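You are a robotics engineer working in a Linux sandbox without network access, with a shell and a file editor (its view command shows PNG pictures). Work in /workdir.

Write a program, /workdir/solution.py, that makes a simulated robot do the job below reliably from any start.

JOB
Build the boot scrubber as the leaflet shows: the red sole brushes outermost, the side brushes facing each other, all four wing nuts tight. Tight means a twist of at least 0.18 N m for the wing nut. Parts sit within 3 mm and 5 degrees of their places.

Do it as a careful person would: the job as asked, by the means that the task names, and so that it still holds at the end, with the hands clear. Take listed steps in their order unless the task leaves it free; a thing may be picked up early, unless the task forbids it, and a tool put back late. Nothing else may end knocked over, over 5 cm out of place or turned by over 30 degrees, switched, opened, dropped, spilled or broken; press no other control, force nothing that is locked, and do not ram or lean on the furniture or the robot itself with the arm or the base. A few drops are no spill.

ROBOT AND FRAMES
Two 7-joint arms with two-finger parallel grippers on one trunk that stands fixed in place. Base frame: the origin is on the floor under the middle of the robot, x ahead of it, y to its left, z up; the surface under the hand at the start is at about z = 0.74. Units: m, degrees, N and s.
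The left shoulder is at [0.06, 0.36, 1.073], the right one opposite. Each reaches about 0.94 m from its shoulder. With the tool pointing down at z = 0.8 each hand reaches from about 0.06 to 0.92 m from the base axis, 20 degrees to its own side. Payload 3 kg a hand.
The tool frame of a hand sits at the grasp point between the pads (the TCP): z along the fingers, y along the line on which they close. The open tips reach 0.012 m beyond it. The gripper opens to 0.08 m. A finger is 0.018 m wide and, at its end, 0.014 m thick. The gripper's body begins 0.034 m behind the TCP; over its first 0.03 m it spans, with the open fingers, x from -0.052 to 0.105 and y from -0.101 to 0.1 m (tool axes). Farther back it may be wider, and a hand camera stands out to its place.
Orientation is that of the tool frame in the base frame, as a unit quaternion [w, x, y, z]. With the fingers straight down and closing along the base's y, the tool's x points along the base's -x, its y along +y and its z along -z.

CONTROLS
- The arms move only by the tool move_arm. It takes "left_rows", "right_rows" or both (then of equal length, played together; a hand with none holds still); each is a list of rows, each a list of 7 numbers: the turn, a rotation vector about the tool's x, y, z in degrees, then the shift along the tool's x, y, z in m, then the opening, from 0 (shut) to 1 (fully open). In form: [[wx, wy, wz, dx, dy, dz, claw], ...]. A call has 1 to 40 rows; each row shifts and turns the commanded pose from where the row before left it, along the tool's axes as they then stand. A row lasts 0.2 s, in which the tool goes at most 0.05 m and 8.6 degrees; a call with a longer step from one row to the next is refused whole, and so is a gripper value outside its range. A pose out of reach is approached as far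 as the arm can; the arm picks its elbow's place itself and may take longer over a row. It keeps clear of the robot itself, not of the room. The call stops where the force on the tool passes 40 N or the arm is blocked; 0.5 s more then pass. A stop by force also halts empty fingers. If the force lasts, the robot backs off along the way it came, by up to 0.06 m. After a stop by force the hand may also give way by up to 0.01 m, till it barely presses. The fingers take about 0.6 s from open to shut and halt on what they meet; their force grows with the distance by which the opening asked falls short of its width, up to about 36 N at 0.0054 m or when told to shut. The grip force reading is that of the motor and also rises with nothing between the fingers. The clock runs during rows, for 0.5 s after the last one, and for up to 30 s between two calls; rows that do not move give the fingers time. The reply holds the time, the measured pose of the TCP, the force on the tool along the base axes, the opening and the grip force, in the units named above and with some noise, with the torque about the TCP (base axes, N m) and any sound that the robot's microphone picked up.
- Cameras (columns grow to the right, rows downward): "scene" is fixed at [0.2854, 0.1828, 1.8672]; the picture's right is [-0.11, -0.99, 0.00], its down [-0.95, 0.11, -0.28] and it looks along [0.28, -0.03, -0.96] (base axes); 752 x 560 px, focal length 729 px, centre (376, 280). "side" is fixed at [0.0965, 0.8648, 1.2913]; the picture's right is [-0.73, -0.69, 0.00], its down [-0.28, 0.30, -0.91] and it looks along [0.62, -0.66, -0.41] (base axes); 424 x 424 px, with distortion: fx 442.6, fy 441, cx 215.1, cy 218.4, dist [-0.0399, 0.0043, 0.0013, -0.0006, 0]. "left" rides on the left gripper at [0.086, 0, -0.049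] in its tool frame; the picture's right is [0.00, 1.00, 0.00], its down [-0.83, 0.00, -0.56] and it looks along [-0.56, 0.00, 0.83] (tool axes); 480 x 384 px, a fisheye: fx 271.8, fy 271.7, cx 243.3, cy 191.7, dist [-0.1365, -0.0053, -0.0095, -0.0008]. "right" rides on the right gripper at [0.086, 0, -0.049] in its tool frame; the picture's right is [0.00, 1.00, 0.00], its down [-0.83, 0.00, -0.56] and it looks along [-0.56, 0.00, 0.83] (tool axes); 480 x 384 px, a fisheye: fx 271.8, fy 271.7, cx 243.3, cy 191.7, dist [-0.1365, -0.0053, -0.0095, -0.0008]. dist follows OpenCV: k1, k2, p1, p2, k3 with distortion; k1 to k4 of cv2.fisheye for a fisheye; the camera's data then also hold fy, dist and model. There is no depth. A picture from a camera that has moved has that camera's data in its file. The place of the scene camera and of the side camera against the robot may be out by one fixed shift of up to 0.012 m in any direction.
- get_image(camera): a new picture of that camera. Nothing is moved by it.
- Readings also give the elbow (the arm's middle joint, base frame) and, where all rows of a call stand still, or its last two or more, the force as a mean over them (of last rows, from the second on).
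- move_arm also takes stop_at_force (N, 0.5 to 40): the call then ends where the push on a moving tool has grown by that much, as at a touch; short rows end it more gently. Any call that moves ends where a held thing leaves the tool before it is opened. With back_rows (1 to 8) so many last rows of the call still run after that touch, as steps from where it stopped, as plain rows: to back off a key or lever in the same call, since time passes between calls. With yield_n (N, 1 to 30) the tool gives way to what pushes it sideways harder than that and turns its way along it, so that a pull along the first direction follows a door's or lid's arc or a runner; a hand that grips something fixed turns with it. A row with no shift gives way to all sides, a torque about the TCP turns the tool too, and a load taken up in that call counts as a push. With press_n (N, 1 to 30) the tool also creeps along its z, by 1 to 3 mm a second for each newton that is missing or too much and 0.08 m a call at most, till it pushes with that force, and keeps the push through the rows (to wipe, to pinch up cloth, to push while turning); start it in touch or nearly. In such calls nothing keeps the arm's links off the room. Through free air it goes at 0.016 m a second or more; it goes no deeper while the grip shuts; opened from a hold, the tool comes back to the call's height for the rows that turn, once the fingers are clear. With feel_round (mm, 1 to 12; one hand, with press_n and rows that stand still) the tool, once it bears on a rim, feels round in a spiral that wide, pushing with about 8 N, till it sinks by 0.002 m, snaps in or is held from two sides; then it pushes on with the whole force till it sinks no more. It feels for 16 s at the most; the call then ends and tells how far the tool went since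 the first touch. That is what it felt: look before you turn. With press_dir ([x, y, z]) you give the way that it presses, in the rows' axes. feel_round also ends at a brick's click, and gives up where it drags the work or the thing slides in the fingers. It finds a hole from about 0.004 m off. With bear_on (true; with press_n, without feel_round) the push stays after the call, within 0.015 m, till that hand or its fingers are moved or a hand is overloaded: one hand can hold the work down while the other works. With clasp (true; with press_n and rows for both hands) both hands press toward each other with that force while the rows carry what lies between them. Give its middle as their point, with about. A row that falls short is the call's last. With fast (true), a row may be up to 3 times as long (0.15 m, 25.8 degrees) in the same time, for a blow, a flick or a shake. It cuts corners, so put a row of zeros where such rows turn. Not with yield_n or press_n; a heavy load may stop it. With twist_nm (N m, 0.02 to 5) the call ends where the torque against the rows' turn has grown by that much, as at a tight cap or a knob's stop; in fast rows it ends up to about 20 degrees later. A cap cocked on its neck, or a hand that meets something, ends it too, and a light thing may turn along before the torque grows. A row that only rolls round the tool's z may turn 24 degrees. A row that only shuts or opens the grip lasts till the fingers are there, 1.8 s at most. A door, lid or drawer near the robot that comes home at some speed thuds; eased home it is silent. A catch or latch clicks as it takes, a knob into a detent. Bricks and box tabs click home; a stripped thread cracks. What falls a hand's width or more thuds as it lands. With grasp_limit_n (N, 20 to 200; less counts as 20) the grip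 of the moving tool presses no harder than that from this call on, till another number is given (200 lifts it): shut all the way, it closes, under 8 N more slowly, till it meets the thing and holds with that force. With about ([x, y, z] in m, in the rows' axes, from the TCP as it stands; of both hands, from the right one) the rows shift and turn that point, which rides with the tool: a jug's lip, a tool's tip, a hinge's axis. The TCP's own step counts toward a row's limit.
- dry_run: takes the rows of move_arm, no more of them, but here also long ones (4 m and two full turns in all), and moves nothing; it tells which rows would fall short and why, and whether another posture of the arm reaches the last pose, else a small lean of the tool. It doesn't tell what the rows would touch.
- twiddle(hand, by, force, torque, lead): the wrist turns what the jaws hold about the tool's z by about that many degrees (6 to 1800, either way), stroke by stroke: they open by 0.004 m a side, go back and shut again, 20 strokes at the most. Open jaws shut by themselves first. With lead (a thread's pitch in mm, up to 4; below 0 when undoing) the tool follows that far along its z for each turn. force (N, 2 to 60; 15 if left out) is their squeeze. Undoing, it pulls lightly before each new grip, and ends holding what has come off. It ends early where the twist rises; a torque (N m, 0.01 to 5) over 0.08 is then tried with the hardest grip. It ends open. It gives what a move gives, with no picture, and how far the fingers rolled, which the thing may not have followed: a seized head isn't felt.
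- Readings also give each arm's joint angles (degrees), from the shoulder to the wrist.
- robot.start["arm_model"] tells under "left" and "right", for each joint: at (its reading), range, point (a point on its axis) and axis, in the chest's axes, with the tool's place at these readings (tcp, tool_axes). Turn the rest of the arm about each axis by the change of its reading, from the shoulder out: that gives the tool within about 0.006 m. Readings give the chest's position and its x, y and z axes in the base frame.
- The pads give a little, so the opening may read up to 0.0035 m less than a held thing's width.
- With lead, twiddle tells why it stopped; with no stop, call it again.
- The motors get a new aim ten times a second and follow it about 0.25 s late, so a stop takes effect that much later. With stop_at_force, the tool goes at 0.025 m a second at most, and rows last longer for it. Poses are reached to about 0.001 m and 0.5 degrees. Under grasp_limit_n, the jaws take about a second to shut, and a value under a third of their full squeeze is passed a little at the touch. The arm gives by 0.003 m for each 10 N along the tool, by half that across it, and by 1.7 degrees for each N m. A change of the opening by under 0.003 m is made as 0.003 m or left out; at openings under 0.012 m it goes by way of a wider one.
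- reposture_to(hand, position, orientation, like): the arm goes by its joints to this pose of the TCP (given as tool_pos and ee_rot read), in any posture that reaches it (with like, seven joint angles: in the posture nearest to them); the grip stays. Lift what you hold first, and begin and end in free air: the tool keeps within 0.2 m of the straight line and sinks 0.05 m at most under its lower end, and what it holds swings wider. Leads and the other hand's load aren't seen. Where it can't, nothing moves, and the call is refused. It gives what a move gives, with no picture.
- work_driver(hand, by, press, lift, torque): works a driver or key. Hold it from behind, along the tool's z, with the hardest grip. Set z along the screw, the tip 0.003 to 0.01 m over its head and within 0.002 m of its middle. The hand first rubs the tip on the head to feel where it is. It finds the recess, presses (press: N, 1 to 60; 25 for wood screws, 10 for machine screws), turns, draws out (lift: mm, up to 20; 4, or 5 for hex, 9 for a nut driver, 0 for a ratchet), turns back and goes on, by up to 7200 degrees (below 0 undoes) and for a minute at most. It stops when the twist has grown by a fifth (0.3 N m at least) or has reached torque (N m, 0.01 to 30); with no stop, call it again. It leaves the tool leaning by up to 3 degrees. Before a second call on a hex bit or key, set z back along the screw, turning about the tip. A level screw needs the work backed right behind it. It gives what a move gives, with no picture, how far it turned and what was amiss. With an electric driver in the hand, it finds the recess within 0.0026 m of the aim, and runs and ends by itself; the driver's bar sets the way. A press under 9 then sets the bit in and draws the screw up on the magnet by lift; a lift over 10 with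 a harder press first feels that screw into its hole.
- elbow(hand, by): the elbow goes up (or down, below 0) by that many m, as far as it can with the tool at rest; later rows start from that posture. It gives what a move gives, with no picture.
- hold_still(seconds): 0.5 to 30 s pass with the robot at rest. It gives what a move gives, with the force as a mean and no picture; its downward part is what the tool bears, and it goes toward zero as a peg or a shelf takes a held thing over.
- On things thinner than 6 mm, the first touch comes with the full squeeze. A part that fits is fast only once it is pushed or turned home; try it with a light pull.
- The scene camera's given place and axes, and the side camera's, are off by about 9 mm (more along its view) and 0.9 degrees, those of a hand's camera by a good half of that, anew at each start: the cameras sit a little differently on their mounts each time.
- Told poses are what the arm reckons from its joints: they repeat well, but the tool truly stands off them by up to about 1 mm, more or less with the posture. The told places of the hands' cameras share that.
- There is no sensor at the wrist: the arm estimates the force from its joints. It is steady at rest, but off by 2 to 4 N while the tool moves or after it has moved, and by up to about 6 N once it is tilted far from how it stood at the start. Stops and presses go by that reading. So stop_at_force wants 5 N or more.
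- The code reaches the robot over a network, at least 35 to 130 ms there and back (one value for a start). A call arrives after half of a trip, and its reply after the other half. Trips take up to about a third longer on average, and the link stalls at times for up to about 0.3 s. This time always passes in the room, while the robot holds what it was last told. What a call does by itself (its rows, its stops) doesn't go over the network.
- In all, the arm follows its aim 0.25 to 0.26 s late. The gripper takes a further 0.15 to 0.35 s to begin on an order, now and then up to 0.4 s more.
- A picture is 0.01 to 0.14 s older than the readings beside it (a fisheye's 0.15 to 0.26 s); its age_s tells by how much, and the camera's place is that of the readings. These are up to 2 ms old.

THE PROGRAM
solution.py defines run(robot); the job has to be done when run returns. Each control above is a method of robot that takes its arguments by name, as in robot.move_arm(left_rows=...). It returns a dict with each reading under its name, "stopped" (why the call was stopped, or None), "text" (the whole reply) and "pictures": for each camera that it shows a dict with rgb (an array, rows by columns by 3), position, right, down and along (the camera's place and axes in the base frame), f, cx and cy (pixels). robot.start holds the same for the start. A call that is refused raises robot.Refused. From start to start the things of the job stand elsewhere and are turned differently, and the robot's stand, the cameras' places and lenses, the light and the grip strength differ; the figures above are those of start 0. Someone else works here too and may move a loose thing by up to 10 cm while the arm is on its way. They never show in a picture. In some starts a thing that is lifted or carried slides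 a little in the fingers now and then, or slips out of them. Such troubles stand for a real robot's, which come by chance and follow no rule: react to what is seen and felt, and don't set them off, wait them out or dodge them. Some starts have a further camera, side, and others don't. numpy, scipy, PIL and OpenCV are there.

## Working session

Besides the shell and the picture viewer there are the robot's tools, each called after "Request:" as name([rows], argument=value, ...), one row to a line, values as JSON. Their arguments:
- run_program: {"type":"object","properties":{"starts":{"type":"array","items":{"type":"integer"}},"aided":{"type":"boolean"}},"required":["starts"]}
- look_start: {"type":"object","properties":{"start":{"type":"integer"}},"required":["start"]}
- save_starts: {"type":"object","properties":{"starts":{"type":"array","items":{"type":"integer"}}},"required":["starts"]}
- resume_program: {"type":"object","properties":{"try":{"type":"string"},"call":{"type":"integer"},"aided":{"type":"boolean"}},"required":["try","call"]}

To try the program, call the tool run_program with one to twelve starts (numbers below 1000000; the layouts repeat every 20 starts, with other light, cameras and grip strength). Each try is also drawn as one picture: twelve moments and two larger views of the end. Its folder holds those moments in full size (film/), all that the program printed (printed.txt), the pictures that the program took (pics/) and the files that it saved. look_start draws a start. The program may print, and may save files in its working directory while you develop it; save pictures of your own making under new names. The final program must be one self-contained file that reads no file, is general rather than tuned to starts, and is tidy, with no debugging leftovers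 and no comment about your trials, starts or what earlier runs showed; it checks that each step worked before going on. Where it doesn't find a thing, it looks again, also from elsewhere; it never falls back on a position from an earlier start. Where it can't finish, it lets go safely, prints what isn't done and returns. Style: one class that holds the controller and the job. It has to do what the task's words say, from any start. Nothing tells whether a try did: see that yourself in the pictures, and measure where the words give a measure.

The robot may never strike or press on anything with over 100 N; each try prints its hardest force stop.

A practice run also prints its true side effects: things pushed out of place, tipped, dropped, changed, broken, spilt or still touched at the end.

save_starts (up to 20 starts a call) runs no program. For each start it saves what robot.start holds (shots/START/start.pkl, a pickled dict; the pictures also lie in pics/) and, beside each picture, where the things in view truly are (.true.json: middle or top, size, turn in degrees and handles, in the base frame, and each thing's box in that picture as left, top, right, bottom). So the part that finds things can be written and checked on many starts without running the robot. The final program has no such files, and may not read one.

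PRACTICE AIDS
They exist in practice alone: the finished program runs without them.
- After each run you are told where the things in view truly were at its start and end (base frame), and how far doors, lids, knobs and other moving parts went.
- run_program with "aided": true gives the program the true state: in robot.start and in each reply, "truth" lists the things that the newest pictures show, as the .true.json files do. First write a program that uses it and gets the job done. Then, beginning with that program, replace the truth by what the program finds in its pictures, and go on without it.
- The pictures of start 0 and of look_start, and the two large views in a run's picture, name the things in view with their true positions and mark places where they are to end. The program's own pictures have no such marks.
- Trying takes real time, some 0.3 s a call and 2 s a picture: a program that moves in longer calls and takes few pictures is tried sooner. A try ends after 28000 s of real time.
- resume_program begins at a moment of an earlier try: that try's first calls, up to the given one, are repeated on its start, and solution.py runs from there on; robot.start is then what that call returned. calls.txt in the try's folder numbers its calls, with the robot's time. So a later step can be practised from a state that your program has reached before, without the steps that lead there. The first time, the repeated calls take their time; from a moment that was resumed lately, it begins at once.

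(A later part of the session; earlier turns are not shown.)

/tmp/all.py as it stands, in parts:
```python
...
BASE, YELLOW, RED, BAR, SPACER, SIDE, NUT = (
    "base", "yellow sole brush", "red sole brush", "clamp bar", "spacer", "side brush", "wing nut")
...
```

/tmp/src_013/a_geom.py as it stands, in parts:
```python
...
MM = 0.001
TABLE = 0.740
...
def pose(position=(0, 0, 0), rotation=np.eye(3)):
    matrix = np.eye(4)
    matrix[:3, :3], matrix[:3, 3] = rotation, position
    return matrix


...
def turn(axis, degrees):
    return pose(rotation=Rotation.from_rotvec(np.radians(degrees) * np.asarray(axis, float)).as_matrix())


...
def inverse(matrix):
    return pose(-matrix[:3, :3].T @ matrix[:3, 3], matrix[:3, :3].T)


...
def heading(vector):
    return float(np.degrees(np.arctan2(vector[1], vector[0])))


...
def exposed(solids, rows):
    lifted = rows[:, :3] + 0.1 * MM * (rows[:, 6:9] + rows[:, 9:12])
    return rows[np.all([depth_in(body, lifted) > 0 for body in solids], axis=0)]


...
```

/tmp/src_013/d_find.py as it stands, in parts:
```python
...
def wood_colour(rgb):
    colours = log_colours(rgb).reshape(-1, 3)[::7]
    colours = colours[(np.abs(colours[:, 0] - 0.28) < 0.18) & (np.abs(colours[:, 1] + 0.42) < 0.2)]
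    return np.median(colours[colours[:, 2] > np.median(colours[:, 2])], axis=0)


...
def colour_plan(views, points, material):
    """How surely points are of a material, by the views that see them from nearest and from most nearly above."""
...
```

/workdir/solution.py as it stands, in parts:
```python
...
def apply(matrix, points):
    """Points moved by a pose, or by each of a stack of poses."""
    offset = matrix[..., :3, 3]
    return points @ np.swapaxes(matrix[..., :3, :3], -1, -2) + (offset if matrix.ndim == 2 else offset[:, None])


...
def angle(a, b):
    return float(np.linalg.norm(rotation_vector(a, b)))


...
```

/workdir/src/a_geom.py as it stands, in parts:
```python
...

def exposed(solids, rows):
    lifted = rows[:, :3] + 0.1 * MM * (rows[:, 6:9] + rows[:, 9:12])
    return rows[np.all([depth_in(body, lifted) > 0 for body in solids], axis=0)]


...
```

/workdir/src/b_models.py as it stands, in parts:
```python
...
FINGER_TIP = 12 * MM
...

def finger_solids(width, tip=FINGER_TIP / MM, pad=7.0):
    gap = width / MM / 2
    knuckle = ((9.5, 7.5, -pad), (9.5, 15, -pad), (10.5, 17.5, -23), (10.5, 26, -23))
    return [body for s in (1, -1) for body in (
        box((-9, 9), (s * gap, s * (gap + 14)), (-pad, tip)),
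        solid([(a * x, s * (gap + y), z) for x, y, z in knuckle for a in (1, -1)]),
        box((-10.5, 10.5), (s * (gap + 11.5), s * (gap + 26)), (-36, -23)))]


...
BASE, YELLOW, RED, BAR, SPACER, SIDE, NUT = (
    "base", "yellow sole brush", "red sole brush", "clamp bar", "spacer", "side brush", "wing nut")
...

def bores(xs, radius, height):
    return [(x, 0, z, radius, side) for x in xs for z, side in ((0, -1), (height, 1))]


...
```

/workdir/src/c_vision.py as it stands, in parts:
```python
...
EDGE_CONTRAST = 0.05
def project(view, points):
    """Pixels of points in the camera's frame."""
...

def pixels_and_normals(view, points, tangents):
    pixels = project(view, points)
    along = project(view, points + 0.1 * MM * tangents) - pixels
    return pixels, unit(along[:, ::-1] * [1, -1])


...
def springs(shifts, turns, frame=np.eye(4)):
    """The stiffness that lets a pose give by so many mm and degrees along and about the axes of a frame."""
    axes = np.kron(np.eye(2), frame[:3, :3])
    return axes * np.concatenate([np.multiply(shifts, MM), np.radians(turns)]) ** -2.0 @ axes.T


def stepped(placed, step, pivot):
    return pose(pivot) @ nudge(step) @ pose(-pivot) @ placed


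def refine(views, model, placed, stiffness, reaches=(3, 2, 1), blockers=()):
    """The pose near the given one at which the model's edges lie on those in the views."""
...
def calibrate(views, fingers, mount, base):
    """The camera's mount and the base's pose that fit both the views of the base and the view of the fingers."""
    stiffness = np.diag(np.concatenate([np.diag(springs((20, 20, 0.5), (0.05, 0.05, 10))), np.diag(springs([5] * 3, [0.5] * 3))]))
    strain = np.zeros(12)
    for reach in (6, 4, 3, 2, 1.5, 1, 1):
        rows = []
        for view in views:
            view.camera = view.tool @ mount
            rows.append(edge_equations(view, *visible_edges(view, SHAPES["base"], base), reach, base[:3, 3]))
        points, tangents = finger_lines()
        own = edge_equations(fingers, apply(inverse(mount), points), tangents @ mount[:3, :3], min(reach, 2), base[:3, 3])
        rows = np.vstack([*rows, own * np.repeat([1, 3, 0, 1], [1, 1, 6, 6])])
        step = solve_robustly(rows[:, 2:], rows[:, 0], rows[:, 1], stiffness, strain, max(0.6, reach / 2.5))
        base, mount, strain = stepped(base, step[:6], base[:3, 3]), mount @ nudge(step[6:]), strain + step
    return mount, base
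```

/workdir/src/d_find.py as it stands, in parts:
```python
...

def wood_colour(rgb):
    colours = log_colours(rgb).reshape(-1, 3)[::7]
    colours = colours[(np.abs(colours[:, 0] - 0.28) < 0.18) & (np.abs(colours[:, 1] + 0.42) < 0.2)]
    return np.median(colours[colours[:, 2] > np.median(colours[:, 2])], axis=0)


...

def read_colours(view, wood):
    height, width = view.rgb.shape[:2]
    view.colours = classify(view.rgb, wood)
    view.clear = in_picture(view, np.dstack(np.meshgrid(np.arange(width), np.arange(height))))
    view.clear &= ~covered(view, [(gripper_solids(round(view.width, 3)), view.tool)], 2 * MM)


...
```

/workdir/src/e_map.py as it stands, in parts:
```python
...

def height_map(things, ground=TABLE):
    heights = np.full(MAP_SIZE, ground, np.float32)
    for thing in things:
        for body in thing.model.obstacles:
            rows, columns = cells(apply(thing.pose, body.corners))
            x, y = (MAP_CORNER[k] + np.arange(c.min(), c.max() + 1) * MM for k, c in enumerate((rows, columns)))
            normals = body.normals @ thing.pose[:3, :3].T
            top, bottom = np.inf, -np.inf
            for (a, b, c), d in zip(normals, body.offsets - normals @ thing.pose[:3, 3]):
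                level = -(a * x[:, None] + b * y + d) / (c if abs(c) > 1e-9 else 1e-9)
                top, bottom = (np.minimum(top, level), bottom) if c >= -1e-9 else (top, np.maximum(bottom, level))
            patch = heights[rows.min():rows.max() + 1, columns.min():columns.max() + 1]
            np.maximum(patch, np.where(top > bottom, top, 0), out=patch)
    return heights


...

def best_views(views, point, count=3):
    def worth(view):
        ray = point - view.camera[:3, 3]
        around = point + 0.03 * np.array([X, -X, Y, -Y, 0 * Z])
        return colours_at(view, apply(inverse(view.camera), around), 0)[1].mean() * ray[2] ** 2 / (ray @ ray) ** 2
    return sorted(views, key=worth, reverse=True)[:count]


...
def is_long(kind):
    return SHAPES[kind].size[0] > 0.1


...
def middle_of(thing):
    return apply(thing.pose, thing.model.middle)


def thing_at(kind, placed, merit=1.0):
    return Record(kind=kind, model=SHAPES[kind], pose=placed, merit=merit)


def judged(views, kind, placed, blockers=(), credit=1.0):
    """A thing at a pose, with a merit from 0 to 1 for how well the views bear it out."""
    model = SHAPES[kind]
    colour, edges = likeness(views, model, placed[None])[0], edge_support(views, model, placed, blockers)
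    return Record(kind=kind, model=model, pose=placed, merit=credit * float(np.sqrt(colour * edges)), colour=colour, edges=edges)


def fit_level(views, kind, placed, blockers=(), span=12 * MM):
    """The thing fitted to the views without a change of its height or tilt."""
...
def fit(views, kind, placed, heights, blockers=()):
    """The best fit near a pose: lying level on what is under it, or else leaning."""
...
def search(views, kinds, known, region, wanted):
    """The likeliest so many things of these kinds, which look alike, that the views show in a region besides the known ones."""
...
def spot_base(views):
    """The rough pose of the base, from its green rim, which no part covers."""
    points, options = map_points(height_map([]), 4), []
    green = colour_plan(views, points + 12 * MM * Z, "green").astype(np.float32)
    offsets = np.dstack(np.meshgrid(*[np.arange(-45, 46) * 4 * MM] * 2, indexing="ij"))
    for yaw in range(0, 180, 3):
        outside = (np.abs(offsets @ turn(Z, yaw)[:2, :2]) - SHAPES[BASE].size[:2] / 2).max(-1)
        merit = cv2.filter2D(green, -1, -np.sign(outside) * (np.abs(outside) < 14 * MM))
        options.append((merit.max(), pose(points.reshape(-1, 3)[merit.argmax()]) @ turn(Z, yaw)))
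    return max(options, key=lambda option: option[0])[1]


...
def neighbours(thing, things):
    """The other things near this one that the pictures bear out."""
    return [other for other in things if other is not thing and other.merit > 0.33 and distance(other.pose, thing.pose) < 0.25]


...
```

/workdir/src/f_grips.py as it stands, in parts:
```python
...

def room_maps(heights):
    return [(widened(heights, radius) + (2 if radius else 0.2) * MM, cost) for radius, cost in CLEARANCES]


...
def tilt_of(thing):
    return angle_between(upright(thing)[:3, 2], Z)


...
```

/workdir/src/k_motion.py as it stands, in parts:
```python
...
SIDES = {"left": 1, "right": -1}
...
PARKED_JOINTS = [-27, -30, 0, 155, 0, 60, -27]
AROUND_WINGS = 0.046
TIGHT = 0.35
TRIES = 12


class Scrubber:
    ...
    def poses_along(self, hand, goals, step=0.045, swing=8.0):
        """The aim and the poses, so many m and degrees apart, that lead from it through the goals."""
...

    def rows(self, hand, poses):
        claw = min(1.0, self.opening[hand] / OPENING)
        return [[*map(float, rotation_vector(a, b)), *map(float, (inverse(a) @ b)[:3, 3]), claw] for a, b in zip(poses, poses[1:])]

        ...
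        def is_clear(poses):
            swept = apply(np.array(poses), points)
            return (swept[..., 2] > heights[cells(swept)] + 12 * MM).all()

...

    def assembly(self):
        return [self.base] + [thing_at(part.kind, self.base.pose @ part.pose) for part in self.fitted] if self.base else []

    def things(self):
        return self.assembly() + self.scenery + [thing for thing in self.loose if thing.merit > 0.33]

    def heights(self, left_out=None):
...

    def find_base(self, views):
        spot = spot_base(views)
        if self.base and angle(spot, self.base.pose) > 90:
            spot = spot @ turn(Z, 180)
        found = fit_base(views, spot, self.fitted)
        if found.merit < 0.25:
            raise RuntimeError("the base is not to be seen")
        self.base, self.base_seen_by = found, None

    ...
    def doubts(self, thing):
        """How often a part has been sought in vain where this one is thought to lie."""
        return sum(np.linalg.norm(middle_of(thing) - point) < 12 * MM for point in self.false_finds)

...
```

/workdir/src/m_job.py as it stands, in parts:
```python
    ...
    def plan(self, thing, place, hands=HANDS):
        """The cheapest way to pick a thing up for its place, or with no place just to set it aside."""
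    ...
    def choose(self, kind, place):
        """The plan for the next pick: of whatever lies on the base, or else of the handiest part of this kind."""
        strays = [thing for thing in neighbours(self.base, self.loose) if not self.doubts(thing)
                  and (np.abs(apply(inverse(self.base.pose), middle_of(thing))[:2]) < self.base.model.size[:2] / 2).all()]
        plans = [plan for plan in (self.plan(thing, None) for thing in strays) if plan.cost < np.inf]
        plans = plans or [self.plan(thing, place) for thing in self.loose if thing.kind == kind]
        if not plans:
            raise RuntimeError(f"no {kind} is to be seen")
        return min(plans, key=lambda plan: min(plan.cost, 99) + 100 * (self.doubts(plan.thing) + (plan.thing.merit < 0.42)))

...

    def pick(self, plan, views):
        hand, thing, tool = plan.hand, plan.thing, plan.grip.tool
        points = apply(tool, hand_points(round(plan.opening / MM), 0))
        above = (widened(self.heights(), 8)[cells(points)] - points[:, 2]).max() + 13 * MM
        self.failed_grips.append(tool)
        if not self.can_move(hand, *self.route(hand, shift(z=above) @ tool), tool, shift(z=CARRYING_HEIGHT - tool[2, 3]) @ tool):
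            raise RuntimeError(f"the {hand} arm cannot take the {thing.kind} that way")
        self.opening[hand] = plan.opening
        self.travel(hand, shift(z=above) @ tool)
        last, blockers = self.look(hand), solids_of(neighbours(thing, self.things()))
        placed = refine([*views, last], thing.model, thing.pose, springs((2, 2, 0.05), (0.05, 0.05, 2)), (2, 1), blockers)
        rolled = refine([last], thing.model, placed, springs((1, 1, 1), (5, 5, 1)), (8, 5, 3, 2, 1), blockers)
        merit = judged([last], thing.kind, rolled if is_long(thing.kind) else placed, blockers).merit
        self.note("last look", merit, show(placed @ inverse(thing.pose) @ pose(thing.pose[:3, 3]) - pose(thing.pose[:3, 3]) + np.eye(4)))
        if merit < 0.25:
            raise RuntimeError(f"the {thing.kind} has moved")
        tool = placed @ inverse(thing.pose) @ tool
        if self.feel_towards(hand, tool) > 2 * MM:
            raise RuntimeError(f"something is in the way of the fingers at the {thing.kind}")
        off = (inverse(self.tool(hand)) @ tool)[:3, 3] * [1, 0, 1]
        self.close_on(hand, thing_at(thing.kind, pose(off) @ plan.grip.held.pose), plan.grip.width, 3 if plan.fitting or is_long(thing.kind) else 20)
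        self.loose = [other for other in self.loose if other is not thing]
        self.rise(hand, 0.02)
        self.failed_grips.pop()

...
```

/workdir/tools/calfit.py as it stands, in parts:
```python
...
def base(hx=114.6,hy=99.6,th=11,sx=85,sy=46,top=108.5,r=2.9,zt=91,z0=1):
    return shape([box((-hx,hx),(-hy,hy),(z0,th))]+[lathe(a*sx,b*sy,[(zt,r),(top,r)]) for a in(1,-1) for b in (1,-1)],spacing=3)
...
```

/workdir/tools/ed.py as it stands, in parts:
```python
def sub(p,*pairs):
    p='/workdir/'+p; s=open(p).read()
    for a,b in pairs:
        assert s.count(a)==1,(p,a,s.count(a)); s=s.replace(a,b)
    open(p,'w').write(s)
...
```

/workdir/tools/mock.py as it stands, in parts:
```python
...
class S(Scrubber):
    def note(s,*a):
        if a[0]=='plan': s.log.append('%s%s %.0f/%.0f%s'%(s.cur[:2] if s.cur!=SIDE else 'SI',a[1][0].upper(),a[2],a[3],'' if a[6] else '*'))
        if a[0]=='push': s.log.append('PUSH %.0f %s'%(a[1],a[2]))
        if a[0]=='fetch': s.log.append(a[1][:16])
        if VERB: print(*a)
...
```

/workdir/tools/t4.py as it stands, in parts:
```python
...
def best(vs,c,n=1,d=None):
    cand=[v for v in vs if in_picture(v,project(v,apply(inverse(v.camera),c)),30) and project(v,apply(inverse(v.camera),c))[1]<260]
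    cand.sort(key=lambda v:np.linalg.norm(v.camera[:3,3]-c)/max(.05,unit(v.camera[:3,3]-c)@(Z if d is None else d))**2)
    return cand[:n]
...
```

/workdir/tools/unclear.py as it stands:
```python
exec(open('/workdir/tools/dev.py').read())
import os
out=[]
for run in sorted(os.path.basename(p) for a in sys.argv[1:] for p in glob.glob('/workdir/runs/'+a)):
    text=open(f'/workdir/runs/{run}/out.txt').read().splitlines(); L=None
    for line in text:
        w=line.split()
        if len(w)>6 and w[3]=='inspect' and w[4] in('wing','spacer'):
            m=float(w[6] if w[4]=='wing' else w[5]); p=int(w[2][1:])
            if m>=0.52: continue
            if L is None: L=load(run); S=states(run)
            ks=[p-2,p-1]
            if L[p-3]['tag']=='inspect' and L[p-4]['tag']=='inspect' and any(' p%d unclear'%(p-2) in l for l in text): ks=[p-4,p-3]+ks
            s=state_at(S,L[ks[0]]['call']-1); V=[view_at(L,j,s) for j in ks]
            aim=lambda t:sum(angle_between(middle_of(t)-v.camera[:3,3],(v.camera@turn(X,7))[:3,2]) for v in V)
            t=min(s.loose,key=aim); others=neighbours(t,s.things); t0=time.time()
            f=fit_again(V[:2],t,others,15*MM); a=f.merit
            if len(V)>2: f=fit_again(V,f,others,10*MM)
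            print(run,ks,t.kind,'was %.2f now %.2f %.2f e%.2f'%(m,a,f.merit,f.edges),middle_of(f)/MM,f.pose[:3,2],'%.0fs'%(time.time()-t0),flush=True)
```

```bash
cd /workdir && cp -r src /tmp/src_bak && python - <<'E'
exec(open('/workdir/tools/ed.py').read())
sub('src/c_vision.py',('SHAPES["base"]','SHAPES[BASE]'),
 ("def pixels_and_normals(view, points, tangents):\n",'def pixels_and_normals(view, points, tangents):\n    """Where edge points show in the picture, and the directions across the edges there."""\n'),
 ("def stepped(placed, step, pivot):\n",'def stepped(placed, step, pivot):\n    """The pose after a step about a pivot."""\n'))
sub('src/a_geom.py',("def exposed(solids, rows):\n",'def exposed(solids, rows):\n    """Those rows whose points lie inside none of the solids."""\n'))
sub('src/b_models.py',("def finger_solids(width, tip=FINGER_TIP / MM, pad=7.0):\n",'def finger_solids(width, tip=FINGER_TIP / MM, pad=7.0):\n    """Both fingers in the tool\'s frame; the pads run from so many mm behind the grasp point to the tip."""\n'),
 ("def bores(xs, radius, height):\n",'def bores(xs, radius, height):\n    """Both mouths of upright holes through a part."""\n'))
sub('src/d_find.py',("def wood_colour(rgb):\n",'def wood_colour(rgb):\n    """The colour of the lit table top, which takes out a camera\'s cast and brightness."""\n'),
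 ("def read_colours(view, wood):\n",'def read_colours(view, wood):\n    """Adds to a view the materials of its pixels and the mask of those that the hand leaves clear."""\n'))
sub('src/e_map.py',("def height_map(things, ground=TABLE):\n",'def height_map(things, ground=TABLE):\n    """The height of the topmost thing over each cell."""\n'),
 ("def best_views(views, point, count=3):\n",'def best_views(views, point, count=3):\n    """The views that show a point from nearest and from most nearly above."""\n'))
sub('src/f_grips.py',("def room_maps(heights):\n",'def room_maps(heights):\n    """For each clearance, the heights that the hand has to stay above, and the cost of not doing so."""\n'))
sub('src/k_motion.py',("AROUND_WINGS = 0.046\nTIGHT = 0.35\nTRIES = 12\n","AROUND_WINGS = 0.046  # the opening at which the fingers turn freely round a wing nut\nTIGHT = 0.35  # N m; the job asks for 0.18, and the arm only estimates its twist\nTRIES = 12  # failures in a row before the job is given up\n"),
 ("    def rows(self, hand, poses):\n",'    def rows(self, hand, poses):\n        """The rows of move_arm that lead through the poses."""\n'),
 ("    def things(self):\n",'    def things(self):\n        """Everything known to stand on the table."""\n'),
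 ("    def assembly(self):\n",'    def assembly(self):\n        """The base, and after it the parts that are fitted to it."""\n'),
 ("    def find_base(self, views):\n",'    def find_base(self, views):\n        """Finds the base anywhere on the table, the same way round as it was."""\n'))
sub('src/m_job.py',("    def pick(self, plan, views):\n",'    def pick(self, plan, views):\n        """Takes hold of a part as planned, after a last look from just above it, and lifts it clear."""\n'))
E
cat > tools/wrap.py <<'E'
import ast,glob,io,re,tokenize
LIM=120
def wrap_file(text):
    for _ in range(400):
        lines=text.split('\n')
        pre='class A:\n' if lines[1].startswith('    ') or lines[0].startswith('    ') else ''
        toks=list(tokenize.generate_tokens(io.StringIO(pre+text).readline)); off=1+bool(pre)
        stack=[]; cands={}; fs=0
        for a,b in zip(toks,toks[1:]):
            if a.type==tokenize.FSTRING_START: fs+=1
            if a.type==tokenize.FSTRING_END: fs-=1
            if fs: continue
            if a.type==tokenize.OP and a.string in '([{': stack.append((a.start[0]-off,a.end[1],b.type==tokenize.NL))
            if a.type==tokenize.OP and a.string in ')]}': stack.pop()
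            if stack and a.end[0]==b.start[0] and b.start[1]>a.end[1] and b.type!=tokenize.COMMENT:
                pr={'for':0,'if':1,'else':0.5,'or':1.5,'and':2,'+':3,'-':3,'@':4,'*':4,'&':3}.get(b.string)
                if a.string==',': pr=0.3
                if a.string==',' and re.search(r'\bfor [\w, ()]*$',a.line[:a.end[1]]) and ' in ' not in re.search(r'\bfor [\w, ()]*$',a.line[:a.end[1]]).group(0): pr=None
                if b.string in '+-*' and a.string in (',','(','[','in','else','if') and a.string!=',': pr=None
                if pr is not None: cands.setdefault(a.end[0]-off,[]).append((len(stack),pr,a.end[1],b.start[1],stack[-1]))
        done=True
        for i,l in enumerate(lines):
            if len(l)<=LIM or 'self.note(' in l: continue
            opts=[]
            for depth,pr,e,s,(row,col,hang) in cands.get(i,[]):
                ind=len(l)-len(l.lstrip()) if hang else col
                second=' '*ind+l[s:]
                if e<=LIM and len(second)<=LIM and ind<=72 and len(l[s:])>8: opts.append((depth*6+pr-e/60,l[:e],second))
            if opts:
                _,f,g=min(opts); lines[i:i+1]=[f,g]; text='\n'.join(lines); done=False; break
        if done: return text
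files=sorted(glob.glob('/workdir/src/[a-z]_*.py')); before=ast.dump(ast.parse(''.join(open(f).read() for f in files)))
for f in files:
    t=wrap_file(open(f).read()); open(f,'w').write(t)
assert before==ast.dump(ast.parse(''.join(open(f).read() for f in files)))
for f in files:
    for i,l in enumerate(open(f).read().split('\n')):
        if len(l)>LIM and 'self.note(' not in l: print(f[13:14],i+1,len(l),l)
E
python tools/wrap.py
```

```text
e 201 128     """The likeliest so many things of these kinds, which look alike, that the views show in a region besides the known ones."""
k 60 125         """About how far the forearm rolls for this pose, in degrees: far where the tool leans out as much as the forearm."""
k 110 121                 raise RuntimeError(f"the {hand} arm fell short of its aim ({self.reading['stopped'] or 'out of reach'})")
k 172 127         """Takes a hand out of the way and unwinds its arm; one that is caught at its joints' ends goes there by its joints."""
k 187 126         """Makes room for a hand to work, with its arm unwound and its fingers, if they are empty, out of its camera's way."""
k 380 158         if np.linalg.norm(middle_of(found) - apply(expected, held.model.middle)) > 2 * MM or angle(found.pose, expected) > (1.5 if is_long(held.kind) else 5):
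m 19 126         """The best way to bring a part in this grip to its place: its seat, how far above that to let go, and the opening."""
m 289 132         """Counts a part as fitted if it is seen at its place, and tells whether it is; one that hangs above that is a loose one."""
```

```bash
cd /workdir && python - <<'E'
exec(open('/workdir/tools/ed.py').read())
sub('src/e_map.py',("The likeliest so many things of these kinds, which look alike, that the views show in a region besides the known ones.","The likeliest so many things of these look-alike kinds in a region, besides the known ones."))
sub('src/k_motion.py',("About how far the forearm rolls for this pose, in degrees: far where the tool leans out as much as the forearm.","About how many degrees the forearm rolls for this pose: many where the tool leans out as much as it does."),
("""                raise RuntimeError(f"the {hand} arm fell short of its aim ({self.reading['stopped'] or 'out of reach'})")""","""                raise RuntimeError(f"the {hand} arm fell short ({self.reading['stopped'] or 'out of reach'})")"""),
("Takes a hand out of the way and unwinds its arm; one that is caught at its joints' ends goes there by its joints.","Takes a hand out of the way and unwinds its arm, by its joints where rows cannot take it there."),
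("Makes room for a hand to work, with its arm unwound and its fingers, if they are empty, out of its camera's way.","Makes room for a hand to work, with its arm unwound and empty fingers out of its camera's way."),
("""        if np.linalg.norm(middle_of(found) - apply(expected, held.model.middle)) > 2 * MM or angle(found.pose, expected) > (1.5 if is_long(held.kind) else 5):
""","""        slide = np.linalg.norm(middle_of(found) - apply(expected, held.model.middle))
        if slide > 2 * MM or angle(found.pose, expected) > (1.5 if is_long(held.kind) else 5):
"""))
sub('src/m_job.py',("The best way to bring a part in this grip to its place: its seat, how far above that to let go, and the opening.","The best way to fit a part in this grip: its seat, how far above that to let go, and the opening."),
("Counts a part as fitted if it is seen at its place, and tells whether it is; one that hangs above that is a loose one.","Tells whether a part is seen at its place and counts it as fitted; one that hangs above counts as loose."))
E
bash tools/final.sh; sed -n '/def pick/,/def set_aside/p;/def insert/,/def check_seat/p' solution.py
```

```text
used once: ['__init__']
1918 lines; longest 120 ; over 140: 0 ; over 120: 0
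['                print(f"Could not {self.steps_left()[0][0]}: {trouble}.")', '        print(f"Not done: {\', \'.join(undone)}." if undone else "The boot scrubber is built.")']
    def pick(self, plan, views):
        """Takes hold of a part as planned, after a last look from just above it, and lifts it clear."""
        hand, thing, tool = plan.hand, plan.thing, plan.grip.tool
        points = apply(tool, hand_points(round(plan.opening / MM), 0))
        above = (widened(self.heights(), 8)[cells(points)] - points[:, 2]).max() + 13 * MM
        self.failed_grips.append(tool)
        if not self.can_move(hand, *self.route(hand, shift(z=above) @ tool), tool,
                             shift(z=CARRYING_HEIGHT - tool[2, 3]) @ tool):
            raise RuntimeError(f"the {hand} arm cannot take the {thing.kind} that way")
        self.opening[hand] = plan.opening
        self.travel(hand, shift(z=above) @ tool)
        last, blockers = self.look(hand), solids_of(neighbours(thing, self.things()))
        placed = refine([*views, last], thing.model, thing.pose, springs((2, 2, 0.05), (0.05, 0.05, 2)), (2, 1),
                        blockers)
        rolled = refine([last], thing.model, placed, springs((1, 1, 1), (5, 5, 1)), (8, 5, 3, 2, 1), blockers)
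        merit = judged([last], thing.kind, rolled if is_long(thing.kind) else placed, blockers).merit
        if merit < 0.25:
            raise RuntimeError(f"the {thing.kind} has moved")
        tool = placed @ inverse(thing.pose) @ tool
        if self.feel_towards(hand, tool) > 2 * MM:
            raise RuntimeError(f"something is in the way of the fingers at the {thing.kind}")
        off = (inverse(self.tool(hand)) @ tool)[:3, 3] * [1, 0, 1]
        self.close_on(hand, thing_at(thing.kind, pose(off) @ plan.grip.held.pose), plan.grip.width,
                      3 if plan.fitting or is_long(thing.kind) else 20)
        self.loose = [other for other in self.loose if other is not thing]
        self.rise(hand, 0.02)
        self.failed_grips.pop()

    def lay_down(self, hand):
        """Sets the held part on a free spot of the table, as upright as the grip allows."""
        held, width, heights = self.held[hand], round(self.width(hand) / MM), self.heights()
        maps, landed = room_maps(heights), landing(held, width)[1]
        level = (heights < MAT_TOP + MM) & (widened(heights, 1) < heights + 0.1 * MM) & self.table
        room = cv2.distanceTransform(level.astype(np.uint8), cv2.DIST_L2, 3)[::20, ::20].ravel() * MM
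        spots = map_points(heights, 20).reshape(-1, 3)
        costs = 10 * np.linalg.norm(spots[:, :2] - [0.62, SIDES[hand] * 0.28],
                                    axis=1) + 300 * np.maximum(0, held.model.size.max() / 2 + 0.06 - room)
        tools = [(k, pose(spots[k]) @ turn(Z, yaw) @ landed) for k in np.argsort(costs)[:40]
                 for yaw in range(0, 360, 30)]
        options = [(costs[k] + self.cost_at(hand, tool, maps, width, [(20, 0)])[0], spots[k, 2], tool)
                   for k, tool in tools]
        for cost, floor, tool in sorted(options, key=lambda option: option[0])[:20]:
            if cost < np.inf and self.can_move(hand, *self.route(hand, shift(z=0.015) @ tool), tool,
                                               shift(z=0.12) @ tool):
                break
        else:
            raise RuntimeError(f"there is no room to set the {held.kind} down")
        self.travel(hand, shift(z=0.015) @ tool)
        self.feel_towards(hand, tool, 6)
        placed = tipped(held.model, self.tool(hand) @ held.pose, Z)
        self.release(hand, min(OPENING, (width + 20) * MM))
        self.loose.append(thing_at(held.kind, shift(z=floor - lowest(held.model, placed)) @ placed))
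        self.rise(hand, 0.02)

    def set_aside_a_neighbour(self, thing):
    def insert(self, hand, fitting):
        """Lowers the held part into its slot or over its studs, feeling for the way in where it stands on the rim."""
        held = self.held[hand]
        rim = (RIB_TOP if held.kind in (YELLOW, RED) else STUD_TOP) - fitting.seat[2, 3]
        entered = max(rim - 8 * MM, (rim + fitting.fall) / 2)

        def tool(height):
            return shift(z=height) @ self.base.pose @ fitting.seat @ inverse(held.pose)

        def height():
            return self.tool(hand)[2, 3] - tool(0)[2, 3]

        for spiral in (3, 5, 5):
            if self.base_seen_by != hand:
                self.measure_base(hand)
            self.travel(hand, tool(rim + 0.025))
            view = self.check_hold(hand)
            seen = refine([view], self.base.model, self.base.pose, springs((2, 2, 0.01), (0.01, 0.01, 1)),
                          blockers=solids_of(self.assembly()[1:]))
            support = edge_support([view], self.base.model, seen, solids_of(self.assembly()[1:]))
            if support > 0.25 and distance(seen @ fitting.seat, self.base.pose @ fitting.seat) < 2.5 * MM:
                self.move(hand, tool(rim + 4 * MM), step=0.01)
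                self.feel_towards(hand, tool(fitting.fall), 7)
                if height() > entered:
                    self.play(hand, [self.aim[hand]] * 4, press_n=7, feel_round=spiral,
                              press_dir=(-self.aim[hand][2, :3]).tolist())
                if height() < entered and distance(self.tool(hand), tool(height())) < 8 * MM:
                    break
                self.rise(hand, 0.02)
            self.base_seen_by = None
        else:
            raise RuntimeError(f"the {held.kind} does not go in")
        for _ in range(3):
            if height() > fitting.fall + 2 * MM and held.kind != NUT:
                self.rock(hand)
                self.feel_towards(hand, shift(z=fitting.fall - height()) @ self.aim[hand], 10)
        self.release(hand, fitting.opening)
        self.rise(hand, 0.025)

    def check_seat(self, hand, kind, place):
```

```bash
cd /workdir && python - <<'E'
import re,glob
old=set(l for f in glob.glob('/tmp/src_bak/*.py') for l in open(f).read().split('\n'))
for f in sorted(glob.glob('src/*.py')):
    L=open(f).read().split('\n')
    for i,l in enumerate(L):
        if l in old or '"""' in l: continue
        d=0
        for k,c in enumerate(l):
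            d+= c in '([{'; d-= c in ')]}'
            if d<0:
                if re.search(r'\w',l[k:]) and len(l[k:])>6: print(f[4],L[i-1]);print(' ',l)
                break
E
```

```text
a     areas = np.cumsum(np.linalg.norm(np.cross(triangles[:, 1] - triangles[:, 0],
                                                triangles[:, 2] - triangles[:, 0]), axis=1))
b                      (-8.2, 42.1, -5.2, -8.1, 47.7, -5.4),
                       (-9.3, 50.2, -9.8, -9.5, 55.4, -19.2)]).reshape(-1, 2, 3) * MM
b     LEAFLET: shape([solid([(x + back, y, z) for x, z in ((2, 3), (112, 194)) for y in (-210, 210) for back in (0, 1)],
                            "paper")], spacing=8,
b                    fittings=[solid([(x, y, z) for x, z in ((-2, 0), (-2, 5), (157, 280), (300, 0))
                                      for y in (-214, 214)], "shade")]),
c     merit = here / (here
                      + EDGE_CONTRAST) * np.exp(-0.5 * (offsets[1:-1] / reach) ** 2) * (here > before) * (here >= after)
d     flat = (np.dstack(np.meshgrid(np.arange(1.5, width, 4), np.arange(1.5, height, 4))).reshape(-1, 2)
              - view.centre) / view.focal
d     radii = (project(view, np.column_stack([np.sin(angles), 0 * angles, np.cos(angles)]))[:, 0]
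               - view.centre[0]) / view.focal[0]
e         return max((fit_level(views, kind, level @ turn(Z, yaw), blockers, span)
                      for yaw, span in ((0, 0), (0, 0.015), (90, 0.025))), key=merit_of)
e         return judged(views, kind, refine(views, model, best.pose @ turn(Z, 180),
                                            springs((2, 2, 0.01), (0.01, 0.01, 2)), blockers=blockers), blockers)
e         plan[region] = np.max([colour_plan(views, points[region] + 0.7 * min(model.size) * Z, name)
                                 for name in materials], axis=0)
e     return max(thing, *(fit(views, thing.kind, found.pose, heights, blockers)
                          for found in sorted(fits, key=merit_of)[-5:]), key=merit_of)
f     return np.hypot(*offset[:2]) < 3 * MM and -3 * MM < offset[2] < (8 if thing.kind == NUT
                                                                       else 3) * MM and tilt_of(thing) < 12
k         return np.vstack([points,
                            apply(held.pose, np.vstack([held.model.points, held.model.corners]))]) if held else points
k             if is_clear(self.poses_along(hand, stations, 0.015,
                                           5)[len(self.poses_along(hand, [start], 0.015, 5)) - 1:]):
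k         return [self.base] + [thing_at(part.kind, self.base.pose @ part.pose)
                                for part in self.fitted] if self.base else []
k         ahead, inward, height, yaw = ((0, 0, 1.02, 0), (0.04, 0.06, 0.97, 20),
                                        (-0.05, -0.05, 1.05, -20))[self.surveys % 3]
m                   and (np.abs(apply(inverse(self.base.pose),
                                      middle_of(thing))[:2]) < self.base.model.size[:2] / 2).all()]
m         costs = 10 * np.linalg.norm(spots[:, :2] - [0.62, SIDES[hand] * 0.28],
                                      axis=1) + 300 * np.maximum(0, held.model.size.max() / 2 + 0.06 - room)
m             height, yaw = max(0, nut.pose[2, 3] - nut.place[2, 3]
                                - fall), heading((inverse(self.base.pose) @ self.aim[hand])[:3, 0])
```

```bash
cd /workdir && python - <<'E'
exec(open('/workdir/tools/ed.py').read())
sub('src/a_geom.py',("""    areas = np.cumsum(np.linalg.norm(np.cross(triangles[:, 1] - triangles[:, 0],
                                              triangles[:, 2] - triangles[:, 0]), axis=1))
""","""    sides = triangles[:, 1:] - triangles[:, :1]
    areas = np.cumsum(np.linalg.norm(np.cross(sides[:, 0], sides[:, 1]), axis=1))
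"""))
sub('src/c_vision.py',("""    merit = here / (here
                    + EDGE_CONTRAST) * np.exp(-0.5 * (offsets[1:-1] / reach) ** 2) * (here > before) * (here >= after)
""","""    peaks = (here > before) & (here >= after)
    merit = here / (here + EDGE_CONTRAST) * np.exp(-0.5 * (offsets[1:-1] / reach) ** 2) * peaks
"""))
sub('src/d_find.py',("""    flat = (np.dstack(np.meshgrid(np.arange(1.5, width, 4), np.arange(1.5, height, 4))).reshape(-1, 2)
            - view.centre) / view.focal
""","""    pixels = np.dstack(np.meshgrid(np.arange(1.5, width, 4), np.arange(1.5, height, 4))).reshape(-1, 2)
    flat = (pixels - view.centre) / view.focal
"""),("""    radii = (project(view, np.column_stack([np.sin(angles), 0 * angles, np.cos(angles)]))[:, 0]
             - view.centre[0]) / view.focal[0]
""","""    fan = np.column_stack([np.sin(angles), 0 * angles, np.cos(angles)])
    radii = (project(view, fan)[:, 0] - view.centre[0]) / view.focal[0]
"""))
sub('src/e_map.py',("""        return max((fit_level(views, kind, level @ turn(Z, yaw), blockers, span)
                    for yaw, span in ((0, 0), (0, 0.015), (90, 0.025))), key=merit_of)
""","""        starts = ((level, 0), (level, 0.015), (level @ turn(Z, 90), 0.025))
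        return max((fit_level(views, kind, start, blockers, span) for start, span in starts), key=merit_of)
"""),("""        return judged(views, kind, refine(views, model, best.pose @ turn(Z, 180),
                                          springs((2, 2, 0.01), (0.01, 0.01, 2)), blockers=blockers), blockers)
""","""        stiffness = springs((2, 2, 0.01), (0.01, 0.01, 2))
        placed = refine(views, model, best.pose @ turn(Z, 180), stiffness, blockers=blockers)
        return judged(views, kind, placed, blockers)
"""),("""        plan[region] = np.max([colour_plan(views, points[region] + 0.7 * min(model.size) * Z, name)
                               for name in materials], axis=0)
""","""        tops = points[region] + 0.7 * min(model.size) * Z
        plan[region] = np.max([colour_plan(views, tops, name) for name in materials], axis=0)
"""),("""    return max(thing, *(fit(views, thing.kind, found.pose, heights, blockers)
                        for found in sorted(fits, key=merit_of)[-5:]), key=merit_of)
""","""    settled = [fit(views, thing.kind, found.pose, heights, blockers) for found in sorted(fits, key=merit_of)[-5:]]
    return max(thing, *settled, key=merit_of)
"""))
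sub('src/f_grips.py',("""    return np.hypot(*offset[:2]) < 3 * MM and -3 * MM < offset[2] < (8 if thing.kind == NUT
                                                                     else 3) * MM and tilt_of(thing) < 12
""","""    highest = (8 if thing.kind == NUT else 3) * MM
    return np.hypot(*offset[:2]) < 3 * MM and -3 * MM < offset[2] < highest and tilt_of(thing) < 12
"""))
sub('src/k_motion.py',("""        return np.vstack([points,
                          apply(held.pose, np.vstack([held.model.points, held.model.corners]))]) if held else points
""","""        if not held:
            return points
        return np.vstack([points, apply(held.pose, np.vstack([held.model.points, held.model.corners]))])
"""),("""            if is_clear(self.poses_along(hand, stations, 0.015,
                                         5)[len(self.poses_along(hand, [start], 0.015, 5)) - 1:]):
""","""            risen = len(self.poses_along(hand, [start], 0.015, 5)) - 1
            if is_clear(self.poses_along(hand, stations, 0.015, 5)[risen:]):
"""),("""        return [self.base] + [thing_at(part.kind, self.base.pose @ part.pose)
                              for part in self.fitted] if self.base else []
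""","""        if not self.base:
            return []
        return [self.base] + [thing_at(part.kind, self.base.pose @ part.pose) for part in self.fitted]
"""),("""        ahead, inward, height, yaw = ((0, 0, 1.02, 0), (0.04, 0.06, 0.97, 20),
                                      (-0.05, -0.05, 1.05, -20))[self.surveys % 3]
""","""        variants = ((0, 0, 1.02, 0), (0.04, 0.06, 0.97, 20), (-0.05, -0.05, 1.05, -20))
        ahead, inward, height, yaw = variants[self.surveys % len(variants)]
"""))
sub('src/m_job.py',("""        strays = [thing for thing in neighbours(self.base, self.loose) if not self.doubts(thing)
                  and (np.abs(apply(inverse(self.base.pose),
                                    middle_of(thing))[:2]) < self.base.model.size[:2] / 2).all()]
""","""        into, half = inverse(self.base.pose), self.base.model.size[:2] / 2
        strays = [thing for thing in neighbours(self.base, self.loose)
                  if not self.doubts(thing) and (np.abs(apply(into, middle_of(thing))[:2]) < half).all()]
"""),("""        costs = 10 * np.linalg.norm(spots[:, :2] - [0.62, SIDES[hand] * 0.28],
                                    axis=1) + 300 * np.maximum(0, held.model.size.max() / 2 + 0.06 - room)
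""","""        away = np.linalg.norm(spots[:, :2] - [0.62, SIDES[hand] * 0.28], axis=1)
        costs = 10 * away + 300 * np.maximum(0, held.model.size.max() / 2 + 0.06 - room)
"""),("""            height, yaw = max(0, nut.pose[2, 3] - nut.place[2, 3]
                              - fall), heading((inverse(self.base.pose) @ self.aim[hand])[:3, 0])
""","""            height = max(0, nut.pose[2, 3] - nut.place[2, 3] - fall)
            yaw = heading((inverse(self.base.pose) @ self.aim[hand])[:3, 0])
"""))
E
bash tools/final.sh; python tools/mock.py q 8 2>&1 | tail -3; python tools/unclear.py 018_start119
```

```text
used once: ['__init__']
1921 lines; longest 120 ; over 140: 0 ; over 120: 0
['                print(f"Could not {self.steps_left()[0][0]}: {trouble}.")', '        print(f"Not done: {\', \'.join(undone)}." if undone else "The boot scrubber is built.")']
The boot scrubber is built.
8 cpu 50 sim 1248 [-60. -20.   0.]|yeL 1/0|yeL 34/3*|PASS|yeR 7/1|reL 9/3|reL 7/1|clR 5/1|clR 7/1|spL 3/0|spL 5/0|spR 5/2|spR 4/0|SIR 1/0|SIR 4/2|wiR 4/1|wiR 9/1|wiR 37/4*|wiR 3/1|wiR 54/4*|wiR 36/4*|wiR 4/1
018_start119 [151, 152, 153, 154] wing nut was 0.30 now 0.36 0.46 e0.61 [ 853.64 -409.68  747.09] [ 0.65  0.47 -0.61] 25s
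018_start119 [165, 166, 167, 168] wing nut was 0.29 now 0.38 0.41 e0.61 [ 853.59 -409.47  747.1 ] [ 0.65  0.47 -0.6 ] 24s
```

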